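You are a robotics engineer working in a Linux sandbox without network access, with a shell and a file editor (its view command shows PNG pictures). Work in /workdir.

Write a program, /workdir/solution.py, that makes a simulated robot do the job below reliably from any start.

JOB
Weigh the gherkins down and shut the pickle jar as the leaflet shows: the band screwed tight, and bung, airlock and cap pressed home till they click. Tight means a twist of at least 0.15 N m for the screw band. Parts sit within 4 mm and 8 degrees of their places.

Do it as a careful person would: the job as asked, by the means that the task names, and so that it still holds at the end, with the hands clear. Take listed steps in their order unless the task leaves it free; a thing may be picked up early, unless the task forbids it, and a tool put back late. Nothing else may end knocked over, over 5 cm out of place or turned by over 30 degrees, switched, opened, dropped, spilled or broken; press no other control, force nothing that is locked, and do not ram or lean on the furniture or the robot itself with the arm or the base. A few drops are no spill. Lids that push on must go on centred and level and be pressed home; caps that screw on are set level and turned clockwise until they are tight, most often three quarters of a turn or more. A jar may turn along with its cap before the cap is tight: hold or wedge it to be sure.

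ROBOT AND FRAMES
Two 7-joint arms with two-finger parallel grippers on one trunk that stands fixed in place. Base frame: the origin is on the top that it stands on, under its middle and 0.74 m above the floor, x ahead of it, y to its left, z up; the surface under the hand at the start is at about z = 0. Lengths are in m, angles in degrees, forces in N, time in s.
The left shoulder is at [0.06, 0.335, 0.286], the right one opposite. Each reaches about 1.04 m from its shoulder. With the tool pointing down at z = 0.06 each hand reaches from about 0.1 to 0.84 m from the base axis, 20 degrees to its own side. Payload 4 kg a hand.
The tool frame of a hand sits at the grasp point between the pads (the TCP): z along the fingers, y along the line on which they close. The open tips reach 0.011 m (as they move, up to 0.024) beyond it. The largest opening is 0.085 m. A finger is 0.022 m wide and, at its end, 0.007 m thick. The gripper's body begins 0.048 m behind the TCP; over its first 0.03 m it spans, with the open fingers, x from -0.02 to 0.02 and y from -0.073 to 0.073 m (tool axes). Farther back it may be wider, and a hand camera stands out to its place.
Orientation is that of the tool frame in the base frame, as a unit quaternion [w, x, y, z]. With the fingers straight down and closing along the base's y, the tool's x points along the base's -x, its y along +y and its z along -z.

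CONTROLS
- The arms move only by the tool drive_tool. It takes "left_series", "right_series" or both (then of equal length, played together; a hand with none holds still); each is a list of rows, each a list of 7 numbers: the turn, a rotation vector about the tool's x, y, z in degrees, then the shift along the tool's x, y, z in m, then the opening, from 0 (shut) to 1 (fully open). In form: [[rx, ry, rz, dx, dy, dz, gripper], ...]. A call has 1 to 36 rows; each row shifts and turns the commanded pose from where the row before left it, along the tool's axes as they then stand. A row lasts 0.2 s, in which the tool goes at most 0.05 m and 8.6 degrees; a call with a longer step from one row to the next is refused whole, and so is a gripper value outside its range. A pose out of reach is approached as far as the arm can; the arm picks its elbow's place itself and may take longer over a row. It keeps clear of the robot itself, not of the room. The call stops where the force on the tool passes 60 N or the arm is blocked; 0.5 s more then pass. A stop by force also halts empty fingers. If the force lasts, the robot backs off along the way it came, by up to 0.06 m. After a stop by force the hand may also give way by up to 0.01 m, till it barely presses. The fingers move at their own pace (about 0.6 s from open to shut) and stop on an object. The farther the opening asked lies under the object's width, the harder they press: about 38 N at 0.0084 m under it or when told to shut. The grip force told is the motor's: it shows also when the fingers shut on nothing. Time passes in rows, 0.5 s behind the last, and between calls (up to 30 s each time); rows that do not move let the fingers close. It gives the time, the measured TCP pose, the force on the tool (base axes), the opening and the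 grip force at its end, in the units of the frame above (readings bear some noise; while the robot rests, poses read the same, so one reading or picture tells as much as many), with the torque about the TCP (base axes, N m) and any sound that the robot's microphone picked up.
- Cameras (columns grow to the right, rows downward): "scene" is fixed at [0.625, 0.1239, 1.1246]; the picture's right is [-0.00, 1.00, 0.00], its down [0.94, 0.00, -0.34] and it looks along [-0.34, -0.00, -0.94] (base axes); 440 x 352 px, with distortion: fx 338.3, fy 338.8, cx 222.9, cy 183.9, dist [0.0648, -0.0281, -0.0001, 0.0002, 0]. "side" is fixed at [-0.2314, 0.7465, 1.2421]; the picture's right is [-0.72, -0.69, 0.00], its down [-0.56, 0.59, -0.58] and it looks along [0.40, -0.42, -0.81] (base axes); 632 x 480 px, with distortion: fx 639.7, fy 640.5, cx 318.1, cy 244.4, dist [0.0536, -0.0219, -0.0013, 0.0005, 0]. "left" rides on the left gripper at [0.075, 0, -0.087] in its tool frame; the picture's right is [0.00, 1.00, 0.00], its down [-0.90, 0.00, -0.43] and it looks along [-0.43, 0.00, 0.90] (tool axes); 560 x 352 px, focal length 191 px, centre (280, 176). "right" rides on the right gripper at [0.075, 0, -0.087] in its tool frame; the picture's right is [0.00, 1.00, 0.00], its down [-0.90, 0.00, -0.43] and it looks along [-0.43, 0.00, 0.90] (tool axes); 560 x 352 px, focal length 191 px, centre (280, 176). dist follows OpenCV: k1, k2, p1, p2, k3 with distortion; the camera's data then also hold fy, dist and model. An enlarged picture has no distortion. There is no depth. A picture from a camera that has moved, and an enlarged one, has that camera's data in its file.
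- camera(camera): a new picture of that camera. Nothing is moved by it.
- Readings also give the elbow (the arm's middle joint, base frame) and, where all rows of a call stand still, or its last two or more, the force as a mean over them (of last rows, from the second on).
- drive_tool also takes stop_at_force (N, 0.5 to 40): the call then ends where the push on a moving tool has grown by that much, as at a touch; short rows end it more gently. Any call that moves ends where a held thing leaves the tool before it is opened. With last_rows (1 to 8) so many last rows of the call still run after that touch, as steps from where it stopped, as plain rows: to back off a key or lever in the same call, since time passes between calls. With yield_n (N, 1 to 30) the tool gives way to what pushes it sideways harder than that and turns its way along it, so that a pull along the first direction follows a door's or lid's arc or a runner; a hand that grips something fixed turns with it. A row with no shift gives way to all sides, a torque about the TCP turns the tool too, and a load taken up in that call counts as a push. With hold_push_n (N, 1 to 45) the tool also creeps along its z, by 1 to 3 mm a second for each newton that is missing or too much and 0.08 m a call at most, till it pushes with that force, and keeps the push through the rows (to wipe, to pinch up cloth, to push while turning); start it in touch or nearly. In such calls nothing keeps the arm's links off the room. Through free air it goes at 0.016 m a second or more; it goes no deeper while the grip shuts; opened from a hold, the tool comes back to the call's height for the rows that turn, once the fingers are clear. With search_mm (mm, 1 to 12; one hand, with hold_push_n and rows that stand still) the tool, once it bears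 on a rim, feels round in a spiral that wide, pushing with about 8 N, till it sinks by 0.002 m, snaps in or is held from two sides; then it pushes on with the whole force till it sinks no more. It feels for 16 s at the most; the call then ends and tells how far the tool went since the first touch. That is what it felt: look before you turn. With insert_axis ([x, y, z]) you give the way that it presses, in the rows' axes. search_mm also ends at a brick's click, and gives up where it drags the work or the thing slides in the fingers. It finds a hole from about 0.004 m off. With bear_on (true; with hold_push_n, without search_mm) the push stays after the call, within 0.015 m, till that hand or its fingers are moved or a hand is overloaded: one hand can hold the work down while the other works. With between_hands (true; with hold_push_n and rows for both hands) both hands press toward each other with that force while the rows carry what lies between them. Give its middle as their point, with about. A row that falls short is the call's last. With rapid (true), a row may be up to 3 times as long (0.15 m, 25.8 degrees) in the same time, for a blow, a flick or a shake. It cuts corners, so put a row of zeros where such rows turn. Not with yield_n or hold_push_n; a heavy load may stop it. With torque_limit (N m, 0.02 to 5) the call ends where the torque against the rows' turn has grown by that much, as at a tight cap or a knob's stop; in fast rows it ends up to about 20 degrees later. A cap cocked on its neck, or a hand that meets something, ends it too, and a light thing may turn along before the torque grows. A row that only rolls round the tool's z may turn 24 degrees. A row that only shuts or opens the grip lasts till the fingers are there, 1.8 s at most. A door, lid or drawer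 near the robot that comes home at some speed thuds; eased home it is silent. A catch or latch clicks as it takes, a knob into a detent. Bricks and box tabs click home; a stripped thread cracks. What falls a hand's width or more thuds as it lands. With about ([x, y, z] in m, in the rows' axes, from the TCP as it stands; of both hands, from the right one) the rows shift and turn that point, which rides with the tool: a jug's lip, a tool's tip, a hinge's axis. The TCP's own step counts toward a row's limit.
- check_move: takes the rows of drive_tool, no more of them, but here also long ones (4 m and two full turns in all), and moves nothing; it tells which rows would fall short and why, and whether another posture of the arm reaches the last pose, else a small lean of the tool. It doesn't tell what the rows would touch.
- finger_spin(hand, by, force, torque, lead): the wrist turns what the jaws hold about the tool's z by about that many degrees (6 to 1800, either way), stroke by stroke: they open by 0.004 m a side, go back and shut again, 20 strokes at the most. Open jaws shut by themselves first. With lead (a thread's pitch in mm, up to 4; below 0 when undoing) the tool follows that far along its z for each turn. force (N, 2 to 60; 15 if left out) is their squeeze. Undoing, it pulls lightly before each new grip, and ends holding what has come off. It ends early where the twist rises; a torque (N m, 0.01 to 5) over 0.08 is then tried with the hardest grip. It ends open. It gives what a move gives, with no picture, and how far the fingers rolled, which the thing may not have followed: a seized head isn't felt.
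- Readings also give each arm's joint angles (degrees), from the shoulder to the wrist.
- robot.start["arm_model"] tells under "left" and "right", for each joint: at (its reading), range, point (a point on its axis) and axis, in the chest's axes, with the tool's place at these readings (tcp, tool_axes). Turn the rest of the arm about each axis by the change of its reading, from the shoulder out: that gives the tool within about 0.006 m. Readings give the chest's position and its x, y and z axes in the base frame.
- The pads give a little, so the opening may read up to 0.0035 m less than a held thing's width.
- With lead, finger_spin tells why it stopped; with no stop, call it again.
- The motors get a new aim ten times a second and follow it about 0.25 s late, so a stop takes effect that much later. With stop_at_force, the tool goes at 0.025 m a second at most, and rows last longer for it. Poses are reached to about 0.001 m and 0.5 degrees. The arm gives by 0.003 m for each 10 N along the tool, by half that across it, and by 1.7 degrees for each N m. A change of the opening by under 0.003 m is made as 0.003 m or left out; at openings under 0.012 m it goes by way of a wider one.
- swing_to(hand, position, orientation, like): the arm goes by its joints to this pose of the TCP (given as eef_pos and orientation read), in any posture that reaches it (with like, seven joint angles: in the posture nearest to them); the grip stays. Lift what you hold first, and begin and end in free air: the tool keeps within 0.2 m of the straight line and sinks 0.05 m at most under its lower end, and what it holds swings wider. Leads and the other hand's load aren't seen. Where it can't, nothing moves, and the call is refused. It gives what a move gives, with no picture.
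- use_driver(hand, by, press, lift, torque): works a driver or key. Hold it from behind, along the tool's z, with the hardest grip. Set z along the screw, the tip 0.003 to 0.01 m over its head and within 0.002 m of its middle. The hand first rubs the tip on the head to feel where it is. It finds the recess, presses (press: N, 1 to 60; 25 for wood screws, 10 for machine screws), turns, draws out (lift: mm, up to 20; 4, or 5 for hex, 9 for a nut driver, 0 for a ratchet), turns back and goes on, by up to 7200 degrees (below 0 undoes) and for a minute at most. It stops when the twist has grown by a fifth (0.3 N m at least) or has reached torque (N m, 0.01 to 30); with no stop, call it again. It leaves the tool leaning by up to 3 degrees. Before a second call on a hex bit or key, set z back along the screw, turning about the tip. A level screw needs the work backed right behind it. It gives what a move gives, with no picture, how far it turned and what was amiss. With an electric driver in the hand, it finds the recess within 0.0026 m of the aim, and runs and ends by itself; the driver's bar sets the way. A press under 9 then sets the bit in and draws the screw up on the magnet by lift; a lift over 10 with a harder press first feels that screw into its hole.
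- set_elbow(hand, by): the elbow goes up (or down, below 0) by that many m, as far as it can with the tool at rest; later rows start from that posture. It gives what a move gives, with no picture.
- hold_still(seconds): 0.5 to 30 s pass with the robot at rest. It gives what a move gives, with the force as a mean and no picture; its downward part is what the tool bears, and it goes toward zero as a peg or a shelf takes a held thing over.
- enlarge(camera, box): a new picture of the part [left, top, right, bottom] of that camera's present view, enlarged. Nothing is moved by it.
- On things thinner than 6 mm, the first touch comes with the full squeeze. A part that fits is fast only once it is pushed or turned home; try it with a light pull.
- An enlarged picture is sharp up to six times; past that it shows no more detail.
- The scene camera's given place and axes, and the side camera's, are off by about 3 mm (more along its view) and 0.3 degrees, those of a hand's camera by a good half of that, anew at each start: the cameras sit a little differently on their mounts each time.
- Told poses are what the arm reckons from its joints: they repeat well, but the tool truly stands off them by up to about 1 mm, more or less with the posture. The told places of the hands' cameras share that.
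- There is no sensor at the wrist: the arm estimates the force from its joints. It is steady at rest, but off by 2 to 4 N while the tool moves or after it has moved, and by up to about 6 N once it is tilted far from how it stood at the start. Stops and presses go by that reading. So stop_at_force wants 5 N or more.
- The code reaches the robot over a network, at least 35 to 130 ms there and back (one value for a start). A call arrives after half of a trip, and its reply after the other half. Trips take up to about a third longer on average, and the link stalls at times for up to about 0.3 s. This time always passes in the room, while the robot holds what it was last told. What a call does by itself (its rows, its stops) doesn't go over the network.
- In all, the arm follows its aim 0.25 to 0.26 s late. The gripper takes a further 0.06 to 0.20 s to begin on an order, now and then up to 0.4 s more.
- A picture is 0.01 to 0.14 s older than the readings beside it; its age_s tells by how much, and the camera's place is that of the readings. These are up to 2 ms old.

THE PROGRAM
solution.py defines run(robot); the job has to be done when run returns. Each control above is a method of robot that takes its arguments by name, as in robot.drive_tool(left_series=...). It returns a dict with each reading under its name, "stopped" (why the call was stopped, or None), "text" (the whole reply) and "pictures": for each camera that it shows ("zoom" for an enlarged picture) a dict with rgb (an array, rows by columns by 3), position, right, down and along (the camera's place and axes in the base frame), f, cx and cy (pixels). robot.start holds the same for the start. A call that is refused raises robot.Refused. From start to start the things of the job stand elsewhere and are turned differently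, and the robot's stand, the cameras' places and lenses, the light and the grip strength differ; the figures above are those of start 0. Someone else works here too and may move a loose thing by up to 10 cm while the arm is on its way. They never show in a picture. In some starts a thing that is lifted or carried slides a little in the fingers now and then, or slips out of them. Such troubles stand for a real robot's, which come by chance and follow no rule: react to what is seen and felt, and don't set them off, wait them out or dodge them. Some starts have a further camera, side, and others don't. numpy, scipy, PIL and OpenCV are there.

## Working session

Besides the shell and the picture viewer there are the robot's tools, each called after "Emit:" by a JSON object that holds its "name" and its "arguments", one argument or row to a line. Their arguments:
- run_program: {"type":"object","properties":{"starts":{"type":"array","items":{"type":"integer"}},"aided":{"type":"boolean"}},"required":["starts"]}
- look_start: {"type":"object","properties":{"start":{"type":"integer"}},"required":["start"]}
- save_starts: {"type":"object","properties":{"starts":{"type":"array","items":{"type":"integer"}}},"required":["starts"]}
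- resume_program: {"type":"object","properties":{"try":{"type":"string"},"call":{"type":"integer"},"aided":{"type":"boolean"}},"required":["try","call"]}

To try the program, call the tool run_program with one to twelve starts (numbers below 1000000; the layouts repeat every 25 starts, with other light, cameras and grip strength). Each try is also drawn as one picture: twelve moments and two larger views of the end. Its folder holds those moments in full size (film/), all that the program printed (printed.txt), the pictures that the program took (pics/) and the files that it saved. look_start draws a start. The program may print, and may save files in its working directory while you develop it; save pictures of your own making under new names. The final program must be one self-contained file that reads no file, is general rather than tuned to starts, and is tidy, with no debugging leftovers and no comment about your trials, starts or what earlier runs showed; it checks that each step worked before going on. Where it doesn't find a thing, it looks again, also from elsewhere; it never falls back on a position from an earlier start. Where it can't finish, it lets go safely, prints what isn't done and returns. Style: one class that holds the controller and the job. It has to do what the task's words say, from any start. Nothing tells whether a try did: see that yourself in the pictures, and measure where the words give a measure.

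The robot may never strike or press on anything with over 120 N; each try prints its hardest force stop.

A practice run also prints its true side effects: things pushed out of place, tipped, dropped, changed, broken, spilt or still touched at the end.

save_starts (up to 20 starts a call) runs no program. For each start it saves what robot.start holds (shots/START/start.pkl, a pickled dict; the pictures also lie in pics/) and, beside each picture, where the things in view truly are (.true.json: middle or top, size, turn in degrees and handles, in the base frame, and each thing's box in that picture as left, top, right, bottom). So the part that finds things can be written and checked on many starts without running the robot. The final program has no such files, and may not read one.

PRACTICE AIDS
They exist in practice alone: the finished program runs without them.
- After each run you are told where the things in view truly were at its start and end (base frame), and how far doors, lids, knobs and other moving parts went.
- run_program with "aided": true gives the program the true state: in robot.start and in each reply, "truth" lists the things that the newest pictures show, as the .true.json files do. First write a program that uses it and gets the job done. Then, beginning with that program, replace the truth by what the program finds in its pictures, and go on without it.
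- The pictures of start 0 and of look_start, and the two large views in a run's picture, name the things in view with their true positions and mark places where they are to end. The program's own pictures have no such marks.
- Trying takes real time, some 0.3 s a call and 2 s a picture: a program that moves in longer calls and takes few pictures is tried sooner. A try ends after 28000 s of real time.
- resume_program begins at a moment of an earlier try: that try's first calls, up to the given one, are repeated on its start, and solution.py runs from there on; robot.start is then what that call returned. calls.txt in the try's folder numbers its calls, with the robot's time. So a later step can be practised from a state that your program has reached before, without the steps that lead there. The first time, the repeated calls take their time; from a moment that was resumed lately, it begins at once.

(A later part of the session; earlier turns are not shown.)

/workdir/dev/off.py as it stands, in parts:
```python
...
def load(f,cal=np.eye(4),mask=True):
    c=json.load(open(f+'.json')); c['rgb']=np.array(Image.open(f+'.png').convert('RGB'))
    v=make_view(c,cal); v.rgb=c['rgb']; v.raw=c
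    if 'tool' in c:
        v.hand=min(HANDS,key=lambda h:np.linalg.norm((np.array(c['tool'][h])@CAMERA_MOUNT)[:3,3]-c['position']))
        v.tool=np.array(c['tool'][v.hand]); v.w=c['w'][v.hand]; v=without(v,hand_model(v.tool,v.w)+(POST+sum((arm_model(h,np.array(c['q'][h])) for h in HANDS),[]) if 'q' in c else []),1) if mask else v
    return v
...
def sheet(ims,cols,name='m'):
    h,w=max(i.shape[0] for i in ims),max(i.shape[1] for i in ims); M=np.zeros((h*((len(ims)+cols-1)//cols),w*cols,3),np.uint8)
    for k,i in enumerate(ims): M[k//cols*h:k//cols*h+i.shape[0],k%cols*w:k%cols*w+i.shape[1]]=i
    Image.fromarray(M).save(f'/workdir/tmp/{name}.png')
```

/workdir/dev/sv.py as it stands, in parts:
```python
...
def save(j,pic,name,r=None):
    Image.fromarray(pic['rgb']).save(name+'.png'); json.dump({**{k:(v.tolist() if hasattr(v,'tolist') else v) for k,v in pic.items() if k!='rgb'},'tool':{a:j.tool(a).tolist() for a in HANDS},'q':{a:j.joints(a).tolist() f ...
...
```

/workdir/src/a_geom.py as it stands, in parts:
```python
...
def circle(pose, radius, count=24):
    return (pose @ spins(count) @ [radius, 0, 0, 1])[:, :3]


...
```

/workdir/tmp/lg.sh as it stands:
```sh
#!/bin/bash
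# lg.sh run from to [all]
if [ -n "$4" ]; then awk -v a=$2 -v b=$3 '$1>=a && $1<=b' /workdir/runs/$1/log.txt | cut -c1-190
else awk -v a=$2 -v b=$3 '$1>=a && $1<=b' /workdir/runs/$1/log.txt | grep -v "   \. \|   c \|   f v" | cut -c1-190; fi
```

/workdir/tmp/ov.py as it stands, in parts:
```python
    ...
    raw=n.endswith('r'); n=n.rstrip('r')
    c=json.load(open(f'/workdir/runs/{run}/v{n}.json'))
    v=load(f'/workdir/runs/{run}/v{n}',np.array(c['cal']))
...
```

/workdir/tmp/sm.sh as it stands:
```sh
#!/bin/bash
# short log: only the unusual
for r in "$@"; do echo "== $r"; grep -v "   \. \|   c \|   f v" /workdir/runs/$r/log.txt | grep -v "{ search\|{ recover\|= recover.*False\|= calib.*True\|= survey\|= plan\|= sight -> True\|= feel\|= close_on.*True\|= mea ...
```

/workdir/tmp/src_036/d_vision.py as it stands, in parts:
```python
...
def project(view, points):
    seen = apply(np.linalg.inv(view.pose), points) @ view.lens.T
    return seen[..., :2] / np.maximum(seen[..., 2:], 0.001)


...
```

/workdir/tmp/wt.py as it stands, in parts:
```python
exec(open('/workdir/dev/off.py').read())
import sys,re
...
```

```bash
cd /workdir; tmp/lg.sh 042_start5 415 430 a; tmp/lg.sh 042_start14 371 382 a; tmp/lg.sh 042_start8 360 376 a;  tmp/lg.sh 042_start16 343 376 a
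```

```text
 415       . swing r (417.6,-234.9,96.6 y132 t139.1) F [ 0.1 -1.5 -1.9] w22.8/3  [   0   50    3   85   14   83 -142]
 415    DROP bung (389.6,-219.7,74.7 y150 t60.0)
 416       . drive r (417.9,-235.3,96.4 y132 t139.2) F [ 0.4 -1.3 -1.4] w43.5/0  Mz-0.24
 416   { recover bung
 416    { search bung .
 417        . drive r (418.0,-235.2,96.3 y132 t139.2) F [ 0.3 -1.3 -1.4] w85.3/0  Mz-0.24
 418        . swing r (372.0,-230.4,248.2 y30 t179.9) F [ 0.9 -0.4 -0.7] w85.3/0  [ 20   7  -3 111   0  62 -13]
 421        c bung [(0.72, [512.0, -314.0]), (0.62, [516.0, -318.0])]
 421    = search bung -> None (512.0,-314.0,0.0 y0 t0.0)
 421   = recover bung -> False 
 421   { pick bung
 421    = plan bung -> (0.7457,right,412) 
 422       . drive r (372.1,-230.5,248.1 y30 t179.9) F [ 0.9 -0.5 -0.7] w85.3/0  Mz-0.08
 423       . swing r (512.2,-314.1,141.6 y-0 t179.9) F [-0.9 -0.7  0. ] w85.3/0  [  2  30   0 100   0  50   2]
 424       . swing r (512.0,-314.3,111.8 y0 t179.8) F [ 1.3 -0.6  0. ] w85.3/0  [  2  33   0 102   0  46   2]
 426        f v426 [4.0, 4.0, 0.5, 0.3, 0.3, 0.0] su 0.16 [-0.2  0.8  0.  -0.  -0.   0. ]
 426        c bung [(0.36, [518.0, -317.0]), (0.16, [531.0, -319.0])]
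 426        c bung [(0.55, [504.0, -321.0]), (0.31, [538.0, -321.0])]
 426        c bung [(0.44, [526.0, -326.0]), (0.13, [536.0, -310.0])]
 426        c bung [(0.35, [522.0, -318.0]), (0.17, [505.0, -313.0])]
 426        f v426 [4.0, 4.0, 0.5, 0.3, 0.3, 0.0] su 0.26 [-0.6  0.8 -0.  -0.   0.   0. ]
 426        f v426 [4.0, 4.0, 0.5, 0.3, 0.3, 0.0] su 0.29 [-1.5  0.9  0.  -0.  -0.   0. ]
 426        f v426 [4.0, 4.0, 0.5, 0.3, 0.3, 7.0] su 0.20 [-2.1 -0.4  0.   0.  -0.  -3.4]
 426        f v426 [4.0, 4.0, 0.5, 0.3, 0.3, 7.0] su 0.22 [-1.5  1.5 -0.   0.   0.  -1.1]
 426        f v426 [4.0, 4.0, 0.5, 0.3, 0.3, 7.0] su 0.43 [ 0.5 -0.5 -0.1  0.1  0.1 -2.2]
 426        f v426 [4.0, 4.0, 0.5, 0.3, 0.3, 7.0] su 0.24 [-0.7  1.7  0.   0.  -0.   4.1]
 426        f v426 [4.0, 4.0, 0.5, 0.3, 0.3, 0.0] su 0.24 [-2.8  2.9 -0.  -0.  -0.   0. ]
 426        f v426 [4.0, 4.0, 0.5, 0.3, 0.3, 0.0] su 0.18 [ 7.6 -4.6  0.  -0.  -0.   0. ]
 426        f v426 [4.0, 4.0, 0.5, 0.3, 0.3, 7.0] su 0.17 [-1.8  6.5  0.   0.  -0.   1.2]
 426        f v426 [4.0, 4.0, 0.5, 0.3, 0.3, 7.0] su 0.26 [ 5.5  3.  -0.   0.   0.  -3.6]
 426    = measure right bung -> False (512.0,-314.0,0.0 y0 t0.0)T(516,-318,11 f-11 y30 t63)
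 426    { search bung .
 427        . drive r (512.2,-314.3,112.2 y0 t179.7) F [ 1.3 -0.5  0. ] w85.3/0  Mz0.01
 428        . swing r (491.0,-314.1,248.4 y0 t179.6) F [ 0.7 -1.2 -1.2] w85.3/0  [ 2 20  0 94  0 66  2]
 371       . swing r (355.0,-175.7,83.9 y26 t105.0) F [ 1.6 -1.6  3.4] w21.7/5  [-14  64   1 101  44  85 -64]
 371    DROP bung (337.1,-144.4,75.3 y-60 t75.1)
 372       . drive r (355.0,-175.7,83.8 y26 t105.0) F [ 1.5 -1.6  3.4] w43.5/0  Mz-0.01
 372   { recover bung
 372    { search bung .
 373        . drive r (354.9,-175.7,83.7 y26 t105.0) F [ 1.7 -1.6  3.4] w85.1/0  Mz0.03
 374        . swing r (318.8,-154.7,248.3 y30 t180.0) F [ 1.5 -1.2  0.5] w85.1/0  [ 32   5   2 113   0  62   4]
 377        c bung [(0.5, [268.0, -249.0]), (0.48, [247.0, -255.0])]
 377    = search bung -> None (268.3,-249.1,13.9 y-140 t90.0)
 377   = recover bung -> False 
 377   { pick bung
 377    = plan bung -> None 
 378       . drive r (319.0,-154.7,248.1 y30 t180.0) F [ 1.3 -1.2  0.7] w85.1/0  Mz-0.14
 379       . swing r (302.3,-220.9,87.7 y40 t145.1) F [3.  0.4 3.2] w85.1/0  [ 30  40   1 108  -6  67  -5]
 381        f v381 [4.0, 4.0, 0.5, 0.3, 0.3, 7.0] su 0.33 [ 3.7  3.2 -0.2 -0.   0.   3.3]
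 381        c bung [(0.3, [254.0, -261.0]), (0.27, [274.0, -246.0])]
 381        c bung [(0.45, [245.0, -256.0]), (0.33, [257.0, -255.0])]
 381        c bung [(0.32, [254.0, -275.0]), (0.26, [265.0, -267.0])]
 381        c bung [(0.34, [236.0, -276.0]), (0.28, [260.0, -258.0])]
 381        f v381 [4.0, 4.0, 0.5, 0.3, 0.3, 0.0] su 0.38 [ 4.5  3.5 -0.  -0.   0.1  0. ]
 381        f v381 [4.0, 4.0, 0.5, 0.3, 0.3, 0.0] su 0.37 [-4.1  0.6  0.1 -0.   0.   0. ]
 381        f v381 [4.0, 4.0, 0.5, 0.3, 0.3, 7.0] su 0.22 [ 2.4  1.3 -0.   0.  -0.  -4.6]
 381        f v381 [4.0, 4.0, 0.5, 0.3, 0.3, 7.0] su 0.32 [-11.4  -3.5   0.7   0.   -0.    4.6]
 381        f v381 [4.0, 4.0, 0.5, 0.3, 0.3, 7.0] su 0.26 [ 6.9  3.6 -0.2  0.   0.  -3.4]
 381        f v381 [4.0, 4.0, 0.5, 0.3, 0.3, 7.0] su 0.28 [ 0.9 -0.5  0.   0.   0.   6.3]
 381        f v381 [4.0, 4.0, 0.5, 0.3, 0.3, 0.0] su 0.24 [ 2.2  1.9 -0.1  0.   0.   0. ]
 381        f v381 [4.0, 4.0, 0.5, 0.3, 0.3, 0.0] su 0.32 [-6.8 -4.4  0.4  0.   0.   0. ]
 381        f v381 [4.0, 4.0, 0.5, 0.3, 0.3, 7.0] su 0.39 [-5.1 -5.5  0.2  0.  -0.   5.6]
 381        f v381 [4.0, 4.0, 0.5, 0.3, 0.3, 7.0] su 0.38 [13.2  2.3 -0.2 -0.   0.  -6.3]
 381        f v381 [4.0, 4.0, 0.5, 0.3, 0.3, 7.0] su 0.28 [ 7.   7.9 -0.2 -0.  -0.  -1.4]
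 381    = measure right bung -> False (268.3,-249.1,13.9 y-140 t90.0)T(258,-259,11 f-11 y147 t63)
 381    { search bung .
 382        . drive r (302.2,-220.7,87.7 y40 t145.2) F [2.9 0.3 3.1] w85.1/0  Mz-0.26
 360       . drive r (221.8,-16.5,67.5 y150 t169.8) F [ 0.1  0.1 -1.8] w23.6/3  Mz-0.15
 362        f v362 [1.0, 0.4, 0.4, 0.4, 0.6, 0.7] su 0.76 [ 0.6  1.9 -0.1 -0.2  0.   0. ]
 362        f v362 [5.0, 0.4, 5.0, 0.6, 8.0, 1.0] su 0.76 [ 0.8  1.9 -0.5 -0.5  0.1  0.1]
 362    = measure_hold -> None bung(223.6,-15.5,29.5 y-0 t0.1)T(223,-18,41 f30 y132 t0)
 363       . swing r (197.8,-65.3,117.7 y150 t169.8) F [-0.9  1.  -0.7] w23.6/3  [ 70  18   3 128 -18  37 -62]
 364       . swing r (273.4,-109.0,267.6 y150 t170.1) F [ 0.2  0.4 -2. ] w23.6/3  [ 55   2   1 113 -11  65 -89]
 365    REFUSED swing_to it found no way there; nothing moved
 366    SLIP swing_to the bung slipped out of the hand ['(227.4,334.5,516.6 y6 t160.0)', '(247.5,-190.7,166.4 y136 t147.5)']
 366   { recover bung
 366    { search bung .
 367        . drive r (247.5,-190.2,166.6 y136 t147.5) F [-2.  -0.4 -0.9] w85.2/0  Mz0.00
 368        . swing r (279.5,-183.9,244.2 y120 t179.8) F [-0.7  0.6 -0.2] w85.2/0  [ 34  -2  -1 121   0  61 -86]
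 371        c bung [(0.29, [220.0, -178.0]), (0.27, [220.0, -180.0])]
 371    = search bung -> None (220.0,-178.0,0.0 y0 t0.0)
 371   = recover bung -> False 
 371   { pick bung
 371    = plan bung -> (15.02,right,508) 
 372       . drive r (279.4,-184.0,244.0 y120 t179.9) F [-0.6  0.6  0. ] w85.2/0  Mz-0.15
 373       . swing r (235.2,-162.8,110.8 y45 t164.9) F [-0.5 -0.3  0.6] w85.2/0  [ 44  22   0 126   0  47  -1]
 375        f v375 [4.0, 4.0, 0.5, 0.3, 0.3, 0.0] su 0.29 [ 0.6  1.2 -0.1 -0.   0.   0. ]
 375        c bung [(0.26, [220.0, -179.0]), (0.11, [233.0, -177.0])]
 375        c bung [(0.39, [231.0, -193.0]), (0.13, [201.0, -176.0])]
 375        c bung [(0.29, [212.0, -190.0]), (0.12, [248.0, -182.0])]
 375        c bung [(0.26, [214.0, -186.0]), (0.15, [227.0, -183.0])]
 375        f v375 [4.0, 4.0, 0.5, 0.3, 0.3, 0.0] su 0.29 [ 0.6  2.2 -0.1 -0.   0.   0. ]
 375        f v375 [4.0, 4.0, 0.5, 0.3, 0.3, 0.0] su 0.31 [ 1.5  2.   0.  -0.  -0.   0. ]
 375        f v375 [4.0, 4.0, 0.5, 0.3, 0.3, 7.0] su 0.78 [  1.5   2.4  -0.3  -0.2  -0.2 -13.1]
 375        f v375 [4.0, 4.0, 0.5, 0.3, 0.3, 7.0] su 0.31 [10.2  1.6 -0.1  0.   0.  -1.5]
 375        f v375 [4.0, 4.0, 0.5, 0.3, 0.3, 7.0] su 0.33 [ 0.4  1.2 -0.1 -0.   0.   1.7]
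 375        f v375 [4.0, 4.0, 0.5, 0.3, 0.3, 7.0] su 0.22 [ 4.3 -0.8 -0.   0.  -0.  -7.1]
 375        f v375 [4.0, 4.0, 0.5, 0.3, 0.3, 0.0] su 0.30 [ 7.2  0.5 -0.1 -0.  -0.   0. ]
 375        f v375 [4.0, 4.0, 0.5, 0.3, 0.3, 0.0] su 0.33 [-5.  -1.9  0.1  0.  -0.   0. ]
 375        f v375 [4.0, 4.0, 0.5, 0.3, 0.3, 7.0] su 0.30 [-4.1  0.5 -0.1  0.   0.   6.8]
 375        f v375 [4.0, 4.0, 0.5, 0.3, 0.3, 7.0] su 0.26 [  5.3  -3.2  -0.    0.   -0.  -12.4]
 375    = measure right bung -> True (231.2,-192.2,5.6 y127 t61.3)T(225,-185,11 f-11 y84 t63)
 375    { search bung .
 376        . drive r (235.3,-162.8,111.0 y45 t165.0) F [-0.5 -0.3  0.6] w85.2/0  Mz0.04
 343       . swing l (480.4,34.7,86.2 y-120 t129.6) F [-2.6 -1.5 -0.1] w22.7/4  [ -7  55  -3  85 -48  70 140]
 343    DROP bung (462.5,3.4,75.1 y-120 t74.8)
 344       . drive l (481.6,34.7,85.8 y-120 t129.6) F [-2.6 -0.9  0.3] w43.5/0  Mz0.23
 344   { recover bung
 344    { search bung .
 345        . drive l (481.6,34.7,85.8 y-120 t129.6) F [-2.8 -0.9  0.4] w85.3/0  Mz0.26
 346        . swing l (474.1,21.0,247.5 y-120 t179.8) F [-1.5  0.1  0.2] w85.3/0  [-37  31   1  76   0  73  84]
 349        c bung [(0.68, [502.0, -10.0]), (0.58, [504.0, -10.0])]
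 349    = search bung -> None (502.0,-10.0,0.0 y0 t0.0)
 349   = recover bung -> False 
 349   { pick bung
 349    = plan bung -> (5.9,left,313) 
 350       . drive l (474.0,21.0,247.2 y-120 t179.8) F [-1.3  0.2  0.1] w85.3/0  Mz0.09
 351       . swing l (501.8,-9.6,112.3 y-45 t179.8) F [-1.   0.3  0.6] w85.3/0  [-37  44   0  78   0  58   7]
 353        f v353 [4.0, 4.0, 0.5, 0.3, 0.3, 0.0] su 0.53 [ 3.7 -3.  -0.   0.   0.   0. ]
 353        c bung [(0.56, [507.0, -14.0]), (0.04, [518.0, -21.0])]
 353        c bung [(0.58, [498.0, -1.0]), (0.19, [524.0, -24.0])]
 353        c bung [(0.35, [499.0, -21.0]), (0.14, [495.0, -9.0])]
 353        c bung [(0.54, [503.0, -11.0]), (0.08, [516.0, -13.0])]
 353        f v353 [4.0, 4.0, 0.5, 0.3, 0.3, 0.0] su 0.55 [-1.3  1.   0.   0.   0.   0. ]
 353        f v353 [4.0, 4.0, 0.5, 0.3, 0.3, 0.0] su 0.21 [-0.8  2.3  0.   0.   0.   0. ]
 353        f v353 [4.0, 4.0, 0.5, 0.3, 0.3, 7.0] su 0.34 [-2.7  1.8  0.1 -0.1 -0.   3.8]
 353        f v353 [4.0, 4.0, 0.5, 0.3, 0.3, 7.0] su 0.27 [-2.8  3.7  0.   0.   0.   4. ]
 353        f v353 [4.0, 4.0, 0.5, 0.3, 0.3, 7.0] su 0.27 [ 1.1  0.9  0.  -0.   0.   2.6]
 353        f v353 [4.0, 4.0, 0.5, 0.3, 0.3, 7.0] su 0.27 [ -0.2  -4.   -0.   -0.    0.  -11.4]
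 353        f v353 [4.0, 4.0, 0.5, 0.3, 0.3, 0.0] su 0.84 [-1.6  2.2  0.3  0.1  0.1  0. ]
 353        f v353 [4.0, 4.0, 0.5, 0.3, 0.3, 0.0] su 0.23 [-1.4  0.6 -0.  -0.  -0.   0. ]
 353        f v353 [4.0, 4.0, 0.5, 0.3, 0.3, 7.0] su 0.25 [-5.8 -3.6 -0.  -0.  -0.  12.4]
 353        f v353 [4.0, 4.0, 0.5, 0.3, 0.3, 7.0] su 0.25 [-0.3  2.5  0.  -0.   0.  -3.1]
 353    = measure left bung -> True (501.4,-8.8,21.9 y-180 t179.8)T(502,-9,11 f0 y-146 t180)
 353    = plan bung -> None 
 354       . drive l (501.8,-9.6,112.6 y-45 t179.8) F [-0.9  0.3  0.5] w85.3/0  Mz0.16
 355       . swing l (501.1,53.7,77.2 y90 t135.2) F [-0.1 -2.1  1.1] w85.3/0  [ -7  46  -1 107 -71  47 -37]
 357        f v357 [4.0, 4.0, 0.5, 0.3, 0.3, 0.0] su 0.84 [ 0.3 -2.5  0.7 -0.1 -0.1  0. ]
 357        c bung [(0.26, [503.0, 21.0]), (0.15, [502.0, 8.0])]
 357        c bung [(0.4, [501.0, -17.0]), (0.37, [492.0, 7.0])]
 357        c bung [(0.32, [512.0, 12.0]), (0.29, [513.0, -2.0])]
 357        c bung [(0.38, [502.0, -17.0]), (0.29, [501.0, 2.0])]
 357        f v357 [4.0, 4.0, 0.5, 0.3, 0.3, 0.0] su 0.34 [-0.1 -8.6  0.2  0.  -0.   0. ]
 357        f v357 [4.0, 4.0, 0.5, 0.3, 0.3, 0.0] su 0.31 [ 0.8  3.4 -0.2  0.  -0.   0. ]
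 357        f v357 [4.0, 4.0, 0.5, 0.3, 0.3, 7.0] su 0.24 [-0.2  2.7 -0.3 -0.  -0.   1.6]
 357        f v357 [4.0, 4.0, 0.5, 0.3, 0.3, 7.0] su 0.19 [-2.7 -2.4  0.1 -0.  -0.   4.3]
 357        f v357 [4.0, 4.0, 0.5, 0.3, 0.3, 7.0] su 0.27 [ 1.5 -1.9  0.1  0.  -0.   5. ]
 357        f v357 [4.0, 4.0, 0.5, 0.3, 0.3, 7.0] su 0.31 [-2.4 -3.2  0.   0.  -0.  -8.8]
 357        f v357 [4.0, 4.0, 0.5, 0.3, 0.3, 0.0] su 0.84 [-0.7  5.1  0.8 -0.1 -0.   0. ]
 357        f v357 [4.0, 4.0, 0.5, 0.3, 0.3, 0.0] su 0.22 [ 0.2  0.7 -0.  -0.   0.   0. ]
 357        f v357 [4.0, 4.0, 0.5, 0.3, 0.3, 7.0] su 0.26 [-5.2  0.4  0.1  0.  -0.  -1. ]
 357        f v357 [4.0, 4.0, 0.5, 0.3, 0.3, 7.0] su 0.28 [-1.  -1.6  0.2  0.   0.  -7. ]
 357    = measure left bung -> True (501.7,-11.7,22.4 y-180 t179.9)T(502,-9,11 f0 y-146 t180)
 357    = plan bung -> None 
 358       . drive l (502.2,53.4,77.4 y90 t135.2) F [-0.4 -2.   1.1] w42.4/0  Mz0.07
 359       . swing l (502.0,50.9,77.5 y90 t134.7) F [ 0.5 -2.2  1.2] w42.4/0  [ -7  46  -1 107 -71  47 -37]
 360        . drive l (501.1,18.2,46.3 y90 t135.2) F [-1.2  0.3  0.2] w42.4/0  Mz0.27
 361         . drive l (501.2,-3.3,24.9 y90 t134.7) F [-0.7 -1.8  1. ] w42.4/0  Mz0.09
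 361     = feel left -> 0.0008646 
 362        . drive l (501.1,-3.5,26.0 y90 t134.7) F [-0.5 -2.1  1.3] w23.5/3  Mz0.06
 362    = close_on left -> True 
 363       . drive l (501.1,-3.0,56.1 y90 t134.8) F [-1.  -2.3 -1.8] w23.5/4  Mz0.18
 365        f v365 [1.0, 0.4, 0.4, 0.4, 0.6, 0.7] su 0.57 [ 0.1 -0.3 -0.1 -0.  -0.3  0.1]
 365        f v365 [5.0, 0.4, 5.0, 0.6, 8.0, 1.0] su 0.65 [ 1.2 -0.2 -1.7  0.   1.2 -0. ]
 365    = measure_hold -> None bung(500.8,-9.4,52.4 y-180 t178.9)T(501,-9,40 f29 y-148 t180)
 365   = pick bung -> False 
 365   { put_aside
 365    = plan bung -> None 
 365    = plan bung -> None 
 365    = plan bung -> None 
 365    = plan bung -> None 
 365    = plan bung -> None 
 365    = plan bung -> None 
 365    = plan bung -> None 
 365    = plan bung -> None 
 365    = plan bung -> None 
 365    = plan bung -> None 
 365    = plan bung -> None 
 365    = plan bung -> None 
 365    = plan bung -> None 
 365    = plan bung -> None 
 365    = plan bung -> None 
 365    = plan bung -> None 
 365    = plan bung -> None 
 365    = plan bung -> None 
 365    = plan bung -> None 
 365    = plan bung -> None 
 365  { put_aside
 366      . swing l (502.6,3.2,294.9 y90 t134.7) F [-1.  -3.8  0.1] w23.5/4  [-14  25   1  94 -53  61 -76]
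 367      . swing l (141.4,46.2,314.7 y-90 t133.6) F [-1.   0.7 -0.5] w23.5/4  [-79  32  -2  80   8 114   9]
 368      . swing l (141.4,46.0,74.0 y-90 t133.5) F [-0.3  1.3  0.9] w23.5/3  [-80  52  -2  92   8  82   4]
 370       f v370 [1.0, 0.4, 0.4, 0.4, 0.6, 0.7] su 0.69 [ 0.3 -0.3  0.  -0.  -0.2  0. ]
 370       f v370 [5.0, 0.4, 5.0, 0.6, 8.0, 1.0] su 0.70 [ 0.3 -0.3  0.1 -0.1 -0.5  0. ]
 370   = measure_hold -> None bung(141.9,51.8,71.1 y90 t179.8)T(142,52,60 f48 y32 t179)
 371       . drive l (141.6,46.9,24.9 y-90 t133.5) F [1.1 1.5 3.8] w23.2/4  Mz0.04
 371   = feel left -> 0.002177 (142.0,53.0,21.5 y90 t179.7)
 372     >> drive_tool ['stopped in row 1 (left hand): the held thing left the tool; the commanded pose is now the measured one']
 372      . drive l (141.0,46.6,24.6 y-90 t133.7) F [-1.1  0.6  1. ] w22.4/4 STOP Mz-0.25
 373      . drive l (141.0,46.6,24.5 y-90 t133.7) F [-1.1  0.7  0. ] w42.1/0  Mz-0.26
 374      . drive l (140.8,46.5,74.7 y-90 t133.8) F [-0.6  2.  -1.4] w42.1/0  Mz-0.40
 374  = put_aside -> None 
 375     . swing l (142.5,51.3,214.5 y-90 t133.9) F [ 0.4  1.5 -0.3] w42.1/0  [-81  38   0  89   7  99   8]
 376     . swing l (227.8,335.1,517.0 y-4 t160.1) F [ 0.7 -0.5  0.4] w42.1/0  [  0 -30   1  90   0 100   5]
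 376  END ['grid', 'weight 1', 'weight 2', 'seal', 'lid', 'band'] t 572.9 cpu 37.041226938
```

```bash
cd /workdir; ls runs/042_start5/ | grep "^v4[0-9][0-9].png" | head -30 | tr '\n' ' '; ls runs/042_start14/ | grep "^v3[78][0-9].png" | tr '\n' ' '; python3 - <<'E'
from PIL import Image
import numpy as np
ims=[Image.open(f) for f in ('runs/042_start5/v426.png','runs/042_start14/v381.png','runs/042_start5/v489.png','runs/042_start14/v444.png')]
w,h=ims[0].size; print(w,h)
M=Image.new('RGB',(2*w,2*h))
for i,m in enumerate(ims): M.paste(m,(i%2*w,i//2*h))
M.save('tmp/m.png')
E
```

```text
v400.png v405.png v413.png v420.png v421.png v426.png v430.png v431.png v435.png v436.png v439.png v440.png v444.png v445.png v448.png v449.png v453.png v454.png v457.png v458.png v462.png v463.png v466.png v467.png v471.png v472.png v475.png v476.png v480.png v481.png v376.png v377.png v381.png v385.png v386.png 560 352
```

View /workdir/tmp/m.png

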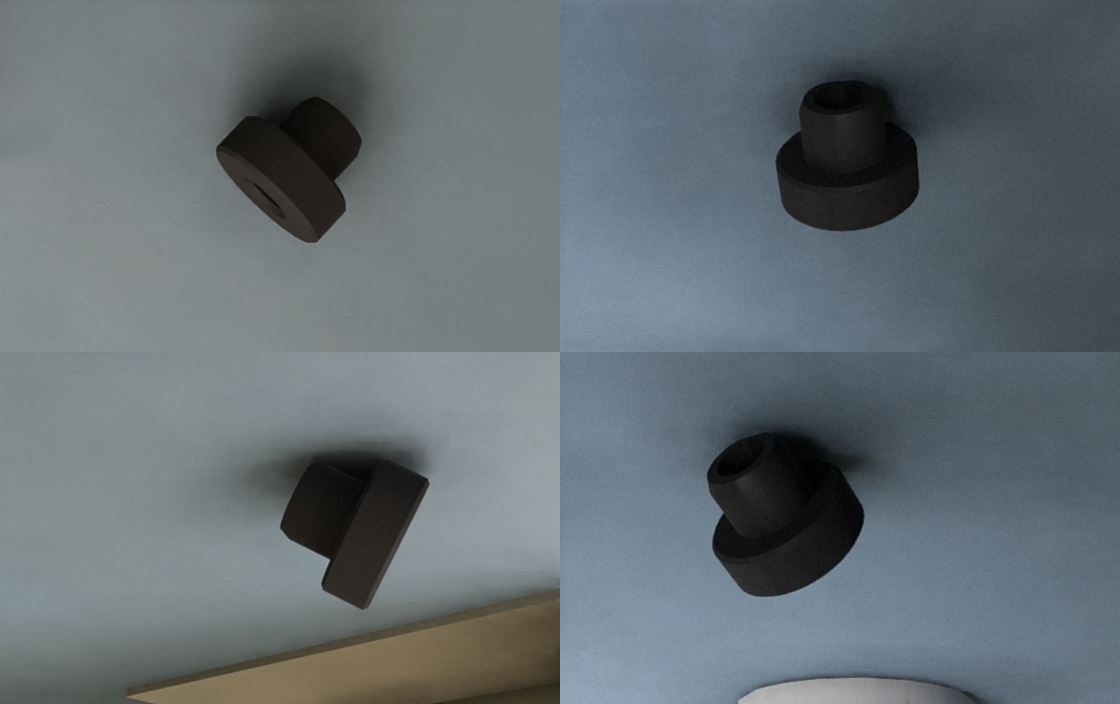

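```bash
cd /workdir; tmp/sm.sh 042_start{12,13,15,11}; cat runs/042_start13/printed.txt | tail -5
```

```text
== 042_start12
44:grid 77:weight1 110:weight2 
 128    SLIP swing_to the weight 2 slipped out of the hand ['(376.0,-53.5,266.4 y-178 t179.5)', '(227.9,-334.9,516.9 y-45 t160.3)']
 135    = search weight 2 -> None (469.1,-39.4,0.0 y-164 t0.0)
 140    = measure right weight 2 -> False (469.1,-39.4,0.0 y-164 t0.0)T(341,-72,146 f130 y93 t0) T(448,-42,12 f-12 y-160 t132)
 199    = search weight 2 -> None (11.2,592.0,0.0 y-93 t0.0)
 262  END ['grid', 'weight 1'] t 456.4 cpu 67.83961514
== 042_start13
44:grid 75:weight1 105:weight2 
 118   = pick weight 2 -> False 
 118   { put_aside
 131   = put_aside -> None 
165:seal 197:lid 231:band (120.3,False) (230.2,False) (20.96,True) 372:bung 
 385    NO DROP
 400      >> drive_tool ['the left tool went since the first touch: [0.0003, -0.0004, -0.0076]', 'stopped in row 8 (left hand): it sank and bears again, or is held from t
412:cup 
 436    = search cup -> None (615.8,-77.3,15.1 y10 t84.2)
 441    = search cup -> None (670.6,-8.0,15.1 y180 t84.2)
 465    = search cup -> None (508.0,0.6,15.1 y-90 t84.2)
 471    = search cup -> None (382.0,56.6,15.1 y-90 t84.2)
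 476    = search cup -> None (331.5,-15.3,15.1 y30 t84.2)
 482    = search cup -> None (546.5,-75.3,15.1 y150 t84.2)
 541    = search cup -> None (549.8,-69.3,15.1 y10 t84.2)
 601  END ['grid', 'weight 1', 'weight 2', 'seal', 'lid', 'band', 'bung'] t 929.7 cpu 87.54342241299999
== 042_start15
44:grid 77:weight1 111:weight2 145:seal 
 179   = sits seal -> False 
 190    = close_on right -> False 
 254  END ['grid', 'weight 1', 'weight 2'] t 411.3 cpu 49.165564110999995
== 042_start11
44:grid 77:weight1 110:weight2 144:seal 178:lid 213:band (120.1,False) (169.6,False) (136.4,True) 364:bung 
 379    DROP bung (449.2,167.9,74.4 y-120 t75.0)
 385    = search bung -> None (533.3,157.8,5.9 y60 t61.0)
 412      >> drive_tool ['the left tool went since the first touch: [-0.0012, 0.0002, -0.0002]', 'stopped in row 8 (left hand): it sank and bears again, or is held from t
 427      >> drive_tool ['the left tool went since the first touch: [-0.0016, -0.0008, -0.0052]', 'stopped in row 8 (left hand): it sank and bears again, or is held from 
 445      >> drive_tool ['the left tool went since the first touch: [0.0004, 0.0051, -0.0026]', 'stopped in row 8 (left hand): it sank and bears again, or is held from tw
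 479      >> drive_tool ['the left tool went since the first touch: [-0.0035, -0.0053, -0.0097]', 'stopped in row 8 (left hand): it sank and bears again, or is held from 
 483   = lower bung -> False 
 483   { put_aside
 492   = put_aside -> None 
544:cup 
 559    REFUSED swing_to it found no way there; nothing moved
 583      >> drive_tool ['stopped in row 2 (left hand): the held thing left the tool; the commanded pose is now the measured one']
584:float 
 598    DROP float (251.1,168.8,75.1 y30 t49.9)
 604    = search float -> None (248.8,200.1,10.4 y-140 t90.0)
644:cap 
 657    NO DROP
 683  END ['grid', 'weight 1', 'weight 2', 'seal', 'lid', 'band', 'bung', 'cup', 'float', 'cap'] t 1048.6 cpu 89.349990674
Stopped: the cup was not found within reach
Not done: cup, float, cap
```

```bash
cd /workdir; tmp/lg.sh 042_start13 372 420 a | grep -v "   f v"; grep "= survey" runs/042_start13/log.txt; python3 - <<'E'
import json,glob,re
fs=sorted(glob.glob('/workdir/runs/042_start13/v*.json'),key=lambda f:int(re.findall(r'v(\d+)',f)[-1]))
last=None
for f in fs:
    c=json.load(open(f))
    for t in c['truth'] or []:
        if t['name']=='airlock cup':
            s=([round(x*1000) for x in t['centre']],round(t['yaw']),t['tilt'])
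            if s!=last: print(f[-9:],s)
            last=s
E
```

```text
 372   = inspect left band -> (290.6,51.1,158.3 y18 t0.4) T(291,51,181 f158 y-162 t0)
 372  = tighten -> None 
 372  { fit_part bung
 372   { pick bung
 372    = plan bung -> (17.28,left,209) 
 373       . drive l (243.3,34.4,242.0 y19 t179.6) F [ 3.6 -0.4  2.4] w84.8/0  Mz-0.10
 374       . swing l (133.6,181.1,346.3 y-90 t155.0) F [ 1.2 -1.3 -0.4] w84.8/0  [-62  -2 -13 106   6  99  15]
 375       . swing l (134.0,181.4,105.9 y-90 t155.2) F [ 0.6 -2.1  0.4] w84.8/0  [-73  23  -2 134   9  48   7]
 377    = measure left bung -> True (132.8,215.7,-0.4 y-0 t0.1)T(133,215,11 f0 y126 t0)
 377    = plan bung -> (16.52,left,209) 
 378       . drive l (134.1,181.3,106.0 y-90 t154.9) F [ 1.  -1.9  0.6] w41.9/0  Mz0.22
 379       . swing l (132.9,181.2,105.9 y-90 t154.9) F [ 1.5 -1.2  0.2] w41.9/0  [-74  23  -2 133   9  49   6]
 380        . drive l (132.8,199.3,64.7 y-90 t155.1) F [ 2.3  0.6 -1.9] w41.9/0  Mz0.17
 381         . drive l (132.7,212.3,37.6 y-90 t155.2) F [ 0.4 -1.7  0.2] w41.9/0  Mz0.14
 381     = feel left -> 0.0003065 
 382        . drive l (132.8,212.0,37.8 y-90 t155.2) F [ 0.8 -2.   1.2] w23.6/4  Mz0.16
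 382    = close_on left -> True 
 383       . drive l (132.5,211.6,67.4 y-90 t155.3) F [ 0.6 -2.  -1. ] w23.6/4  Mz0.07
 385    = measure_hold -> None bung(132.9,215.2,30.1 y0 t0.2)T(133,215,41 f30 y125 t0)
 385    NO DROP
 385   = pick bung -> True 
 385   { lower bung
 386       . swing l (133.5,217.0,307.9 y-90 t155.2) F [ 0.9 -1.7 -0.2] w23.6/4  [-70  -5  -2 117   7  92  16]
 387       . swing l (294.3,78.3,270.3 y-30 t154.8) F [ 1.6 -1.   0. ] w23.6/4  [-42  25   0  86  -5  93 -11]
 389    = sight -> True (291.0,50.9,0.0 y0 t0.0)T(291,51,88 f0 y-92 t0)
 390       . swing l (294.6,48.8,255.3 y-30 t155.2) F [ 1.1 -0.8  1.2] w23.6/4  [-44  28  -1  84  -6  92 -14]
 392    = measure_hold -> None bung(291.6,51.0,217.7 y60 t0.1)T(292,51,229 f218 y-176 t0)
 393       . drive l (294.4,49.3,243.3 y-30 t155.2) F [ 2.  -1.6  1.8] w26.8/14  Mz-0.05
 394       . drive l (294.0,49.7,235.6 y-30 t155.1) F [ 0.7 -1.9  2.3] w27.5/21  Mz-0.17
 395       . drive l (294.6,49.1,235.7 y-30 t155.1) F [ 1.  -2.9  1.3] w27.5/21  Mz-0.25
 396       . drive l (294.6,49.1,235.7 y-30 t155.1) F [ 1.  -2.9  1.4] w27.5/20  Mz-0.25
 397       . drive l (294.6,49.1,235.7 y-30 t155.1) F [ 1.  -2.9  1.3] w27.5/21  Mz-0.26
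 398        . drive l (293.8,49.5,226.8 y-30 t155.1) F [ 1.9 -1.4 -0.2] w27.5/21 STOP Mz0.01
 399        . drive l (293.8,49.4,226.8 y-30 t155.1) F [ 2.  -1.5  0.2] w27.5/20 STOP Mz0.03
 399    = feel left -> 0.01293 (290.8,51.3,188.9 y60 t0.1)
 400      >> drive_tool ['the left tool went since the first touch: [0.0003, -0.0004, -0.0076]', 'stopped in row 8 (left hand): it sank and bears again, or is held from two sides; the comman
 400       . drive l (294.1,49.0,218.8 y-30 t154.3) F [2.2 0.1 1.2] w25.9/18 STOP Mz0.07
 401       . drive l (294.1,49.0,218.8 y-30 t154.3) F [2.2 0.  0.7] w25.9/18  Mz0.04
 401   = lower bung -> True 
 402      . drive l (294.1,49.0,218.8 y-30 t154.3) F [ 2.3 -0.1  0.7] w25.9/18  Mz0.07
 403      . drive l (294.0,49.0,218.7 y-30 t154.3) F [2.  0.4 0.9] w40.3/0  Mz0.07
 404      . drive l (293.9,49.2,268.9 y-30 t154.3) F [ 2.   1.  -0.2] w40.3/0  Mz0.06
 404   { press left bung 0
 405       . swing l (291.6,51.0,251.2 y-30 t179.7) F [ 1.6 -1.1  0.9] w40.3/0  [-48  11  -2 105   1  64 -21]
 406       . drive l (291.7,51.0,251.2 y-30 t179.7) F [ 1.6 -1.1  0.8] w0.0/27  Mz0.16
 407       . drive l (291.2,51.8,241.6 y-30 t179.6) F [ 1.3 -0.5  1.3] w0.0/28  Mz-0.02
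 408        . drive l (290.9,52.1,230.7 y-30 t179.6) F [ 1.3 -0.7  2.9] w0.0/28 STOP Mz0.04
 409        . drive l (291.0,51.9,230.8 y-30 t179.6) F [ 1.4 -1.1  2.4] w0.0/27 STOP Mz0.03
 409    = feel left -> 0.008596 
 410      >> drive_tool ['heard: snap']
 410       . drive l (290.9,51.8,226.4 y-30 t179.7) F [-4.1  4.1 19.4] w0.0/28  Mz0.10
 411       . drive l (291.1,51.5,226.5 y-30 t179.6) F [-1.6 -0.2  5.4] w0.0/28  Mz0.04
 412       . drive l (291.1,51.1,250.9 y-30 t179.5) F [ 0.6 -1.4  0.5] w0.0/28  Mz-0.09
 412   = press left bung -> True 
 412  = fit_part bung -> None 
 412  { fit_part cup
 412   { pick cup
 412    { search cup .
 413        . swing l (227.5,335.1,517.4 y22 t160.2) F [ 1.6 -0.8  0.1] w0.0/28  [  0 -30   1  90   0 100 -20]
 414        . drive r (227.4,-334.8,516.8 y-13 t160.0) F [ 0.1 -1.1  0.7] w85.1/0  Mz0.06
 415        . swing r (575.6,-18.0,237.3 y180 t159.9) F [-0.2 -1.3 -0.8] w85.1/0  [  37   32    0   80  -15   53 -135]
 418        c cup [(0.11, [522.0, 33.0]), (0.1, [515.0, 144.0])]
 419        . swing r (227.3,-335.1,516.8 y90 t160.0) F [-0.5  0.2 -0.7] w85.1/0  [  2 -30  -2  90  -1 100 -89]
 420        . swing l (164.9,199.6,372.3 y-0 t179.7) F [2.5 0.1 1.3] w0.0/27  [-49 -20  -1 110   0  90 -50]
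  44  = survey -> None jar(290.0,50.0,0.0 y0 t0.0) leaflet(621.6,137.8,0.0 y-94 t0.0) band(324.0,-354.0,0.0 y6 t0.0) seal(148.0,-160.0,0.0 y0 t0.0) cap(142.0,128.0,0.0 y0 t0.0) rack(380.0,220.0,0.0 y89 t0.0) cross(206.0,-142.0,0.0 y46 t0.0) lid(412.0,-108.0,0.0 y0 t0.0) grid(228.0,242.0,0.0 y0 t0.0) bung(134.0,216.0,0.0 y0 t0.0) float(192.0,510.0,0.0 y0 t0.0) weight 1(410.0,465.2,0.0 y178 t0.0) weight 2(192.3,420.0,0.0 y-66 t0.0) cup(669.3,-17.8,15.1 y-100 t84.2)
3/v5.json ([435, 48, 18], 97, 84)
v136.json ([376, 25, 18], -156, 84)
v353.json ([379, 26, 18], -158, 84)
```

```bash
cd /workdir; tmp/lg.sh 042_start13 0 140 a | grep -v "   f v" | grep "c cup\|^ 1[123]"; ls runs/042_start13/v*.png | sed 's/.*\/v//; s/.png//' | sort -n | tr '\n' ' '
```

```text
  26      c cup [(0.3, [435.0, 74.0]), (0.28, [669.0, -18.0])]
  44      c cup [(0.3, [669.0, -18.0]), (0.25, [435.0, 72.0])]
 110    = measure left weight 2 -> True (191.5,416.4,-0.0 y-68 t0.1)T(291,77,146 f130 y89 t0) T(202,392,16 f0 y-68 t0)
 110    = plan weight 2 -> None 
 111       . drive l (253.3,420.4,106.9 y24 t140.0) F [ 2.1 -0.6  1.6] w24.5/0  Mz-0.25
 112       . swing l (252.4,414.4,107.8 y22 t140.1) F [3.4 0.  0.9] w24.5/0  [ 22  37   1 114   0  69   1]
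 113        . drive l (225.8,404.4,72.7 y22 t140.0) F [ 1.6 -1.1  1. ] w24.5/0  Mz-0.08
 114         . drive l (207.0,396.4,49.2 y21 t139.9) F [ 1.4 -0.5  1.7] w24.5/0  Mz-0.12
 114     = feel left -> 0.001057 
 115        . drive l (207.9,397.1,49.4 y21 t139.9) F [ 1.8 -0.1  1.8] w10.1/38  Mz-0.20
 115    = close_on left -> True 
 116       . drive l (207.6,396.7,79.6 y21 t139.9) F [ 2.3 -0.2 -0.5] w10.1/38  Mz-0.23
 118    = measure_hold -> None weight 2(190.0,415.1,31.0 y-68 t0.3)T(291,77,146 f130 y89 t0) T(202,391,46 f30 y-68 t0)
 118   = pick weight 2 -> False 
 118   { put_aside
 118    = plan weight 2 -> None 
 118    = plan weight 2 -> None 
 118    = plan weight 2 -> None 
 118    = plan weight 2 -> None 
 118    = plan weight 2 -> None 
 118    = plan weight 2 -> (12.8,right,34) 
 118    = plan weight 2 -> None 
 118    = plan weight 2 -> (16.13,right,33) 
 118    = plan weight 2 -> (24.1,right,33) 
 118    = plan weight 2 -> (21.53,right,37) 
 118    = plan weight 2 -> (7.134,right,34) 
 118    = plan weight 2 -> (8.728,right,10) 
 118    = plan weight 2 -> (12.36,right,11) 
 118    = plan weight 2 -> (21.62,right,11) 
 118    = plan weight 2 -> (7.459,right,34) 
 119       . swing l (453.9,193.3,204.8 y90 t140.0) F [ 1.8 -0.2 -0.4] w10.1/37  [  9  25   1 110 -46  62 -51]
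 120       . swing l (453.4,103.4,97.3 y89 t139.7) F [ 1.5 -1.  -0.6] w10.1/38  [ -4  38   0 116 -65  45 -37]
 122    = measure_hold -> None weight 2(430.0,93.6,49.8 y-0 t0.3)T(291,77,146 f130 y89 t0) T(456,96,65 f49 y0 t0)
 123        . drive l (454.2,103.5,81.8 y89 t139.4) F [1.6 0.5 0.9] w10.1/37 STOP Mz-0.16
 124        . drive l (454.4,104.0,78.1 y90 t139.5) F [3.5 0.3 0. ] w10.1/38 STOP Mz-0.45
 125        . drive l (454.4,103.5,77.5 y90 t139.8) F [ 2.  -1.3 -0.2] w10.1/38 STOP Mz-0.30
 126        . drive l (454.3,103.9,76.6 y90 t139.5) F [ 1.7 -1.  -0.5] w10.1/38 STOP Mz-0.29
 127        . drive l (454.7,103.5,75.2 y90 t139.9) F [2.4 0.1 0.3] w10.1/38 STOP Mz-0.15
 128        . drive l (454.1,104.1,73.8 y90 t139.6) F [ 1.1 -0.8 -0.6] w10.1/38 STOP Mz-0.22
 128    = feel left -> 0.02759 (430.5,94.1,25.5 y0 t0.2)
 129       . drive l (454.2,104.0,73.5 y90 t139.9) F [ 1.6  0.6 -0.9] w10.1/20  Mz-0.29
 130       . drive l (454.0,103.9,73.8 y90 t139.9) F [ 2.2 -0.3  0.9] w24.5/0  Mz-0.36
 131       . drive l (452.7,103.7,123.3 y90 t140.1) F [ 2.4 -1.1  0.6] w24.5/0  Mz-0.21
 131   = put_aside -> None 
 131   { pick weight 2
 131    = plan weight 2 -> (3.145,left,34) 
 132       . drive l (452.8,103.7,123.8 y90 t139.9) F [ 4.  -1.   0.1] w85.1/0  Mz-0.45
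 133       . swing l (478.9,136.9,175.6 y90 t179.7) F [ 0.3 -1.9  0.7] w85.1/0  [ -25   28    1   95   -1   57 -114]
 134       . swing l (454.2,93.6,124.7 y90 t179.9) F [ 1.8 -0.2 -0.1] w85.1/0  [ -31   32    1   99   -1   48 -120]
 136    = measure left weight 2 -> True (422.3,79.0,-0.0 y11 t0.1)T(291,77,146 f130 y89 t0) T(448,85,16 f0 y11 t0)
 136    = plan weight 2 -> (2.692,left,34) 
 137       . drive l (454.0,93.8,125.3 y90 t179.7) F [1.8 0.5 0.3] w23.6/0  Mz-0.09
 138       . swing l (445.6,84.4,124.9 y102 t179.8) F [1.3 0.  0.1] w23.6/0  [ -34   32    2  100   -2   48 -132]
 139        . drive l (445.7,83.8,80.5 y101 t179.9) F [ 1.7 -0.6  1. ] w23.6/0  Mz0.02
5 8 10 11 14 15 19 21 22 25 26 30 31 34 35 39 40 43 44 48 56 60 63 75 80 88 91 94 105 110 118 122 136 144 148 151 165 170 178 182 185 197 202 210 214 218 231 236 244 248 252 266 294 353 372 377 385 389 392 417 418 422 423 426 427 431 432 435 436 440 441 446 447 451 452 455 456 460 461 464 465 470 471 475 476 481 482 486 487 491 492 495 496 500 501 504 505 509 510 513 514 518 519 522 523 527 528 531 532 536 537 540 541 545 546 550 551 554 555 559 560 563 564 568 569 572 573 577 578 581 582 586 587 590 591 595 596 599 600 
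```

```bash
cd /workdir; cat > tmp/cupv.py <<'E'
exec(open('/workdir/dev/off.py').read())
import sys
run=sys.argv[1]; p=np.array(eval(sys.argv[2]))/1e3; ims=[]
for n in sys.argv[3:]:
    c=json.load(open(f'/workdir/runs/{run}/v{n}.json')); v=load(f'/workdir/runs/{run}/v{n}',np.array(c['cal']),mask=False)
    im=v.rgb.copy(); u=project(v,p[None])[0]; cv2.circle(im,(int(u[0]),int(u[1])),45,(255,0,255),1); cv2.putText(im,n,(4,16),0,0.6,(255,255,0),2); ims.append(im)
sheet(ims,3)
E
python3 tmp/cupv.py 042_start13 "(435,48,18)" $(ls runs/042_start13/v*.png | sed 's/.*\/v//; s/.png//' | sort -n | head -22 | awk 'NR==1 || (NR>2 && NR!=7)' | head -9)
```

```text
(no output)
```

```bash
cd /workdir; python3 tmp/cupv.py 042_start13 "(435,48,18)" 5 11 15 21 25 31 35 39 43
```

```text
(no output)
```

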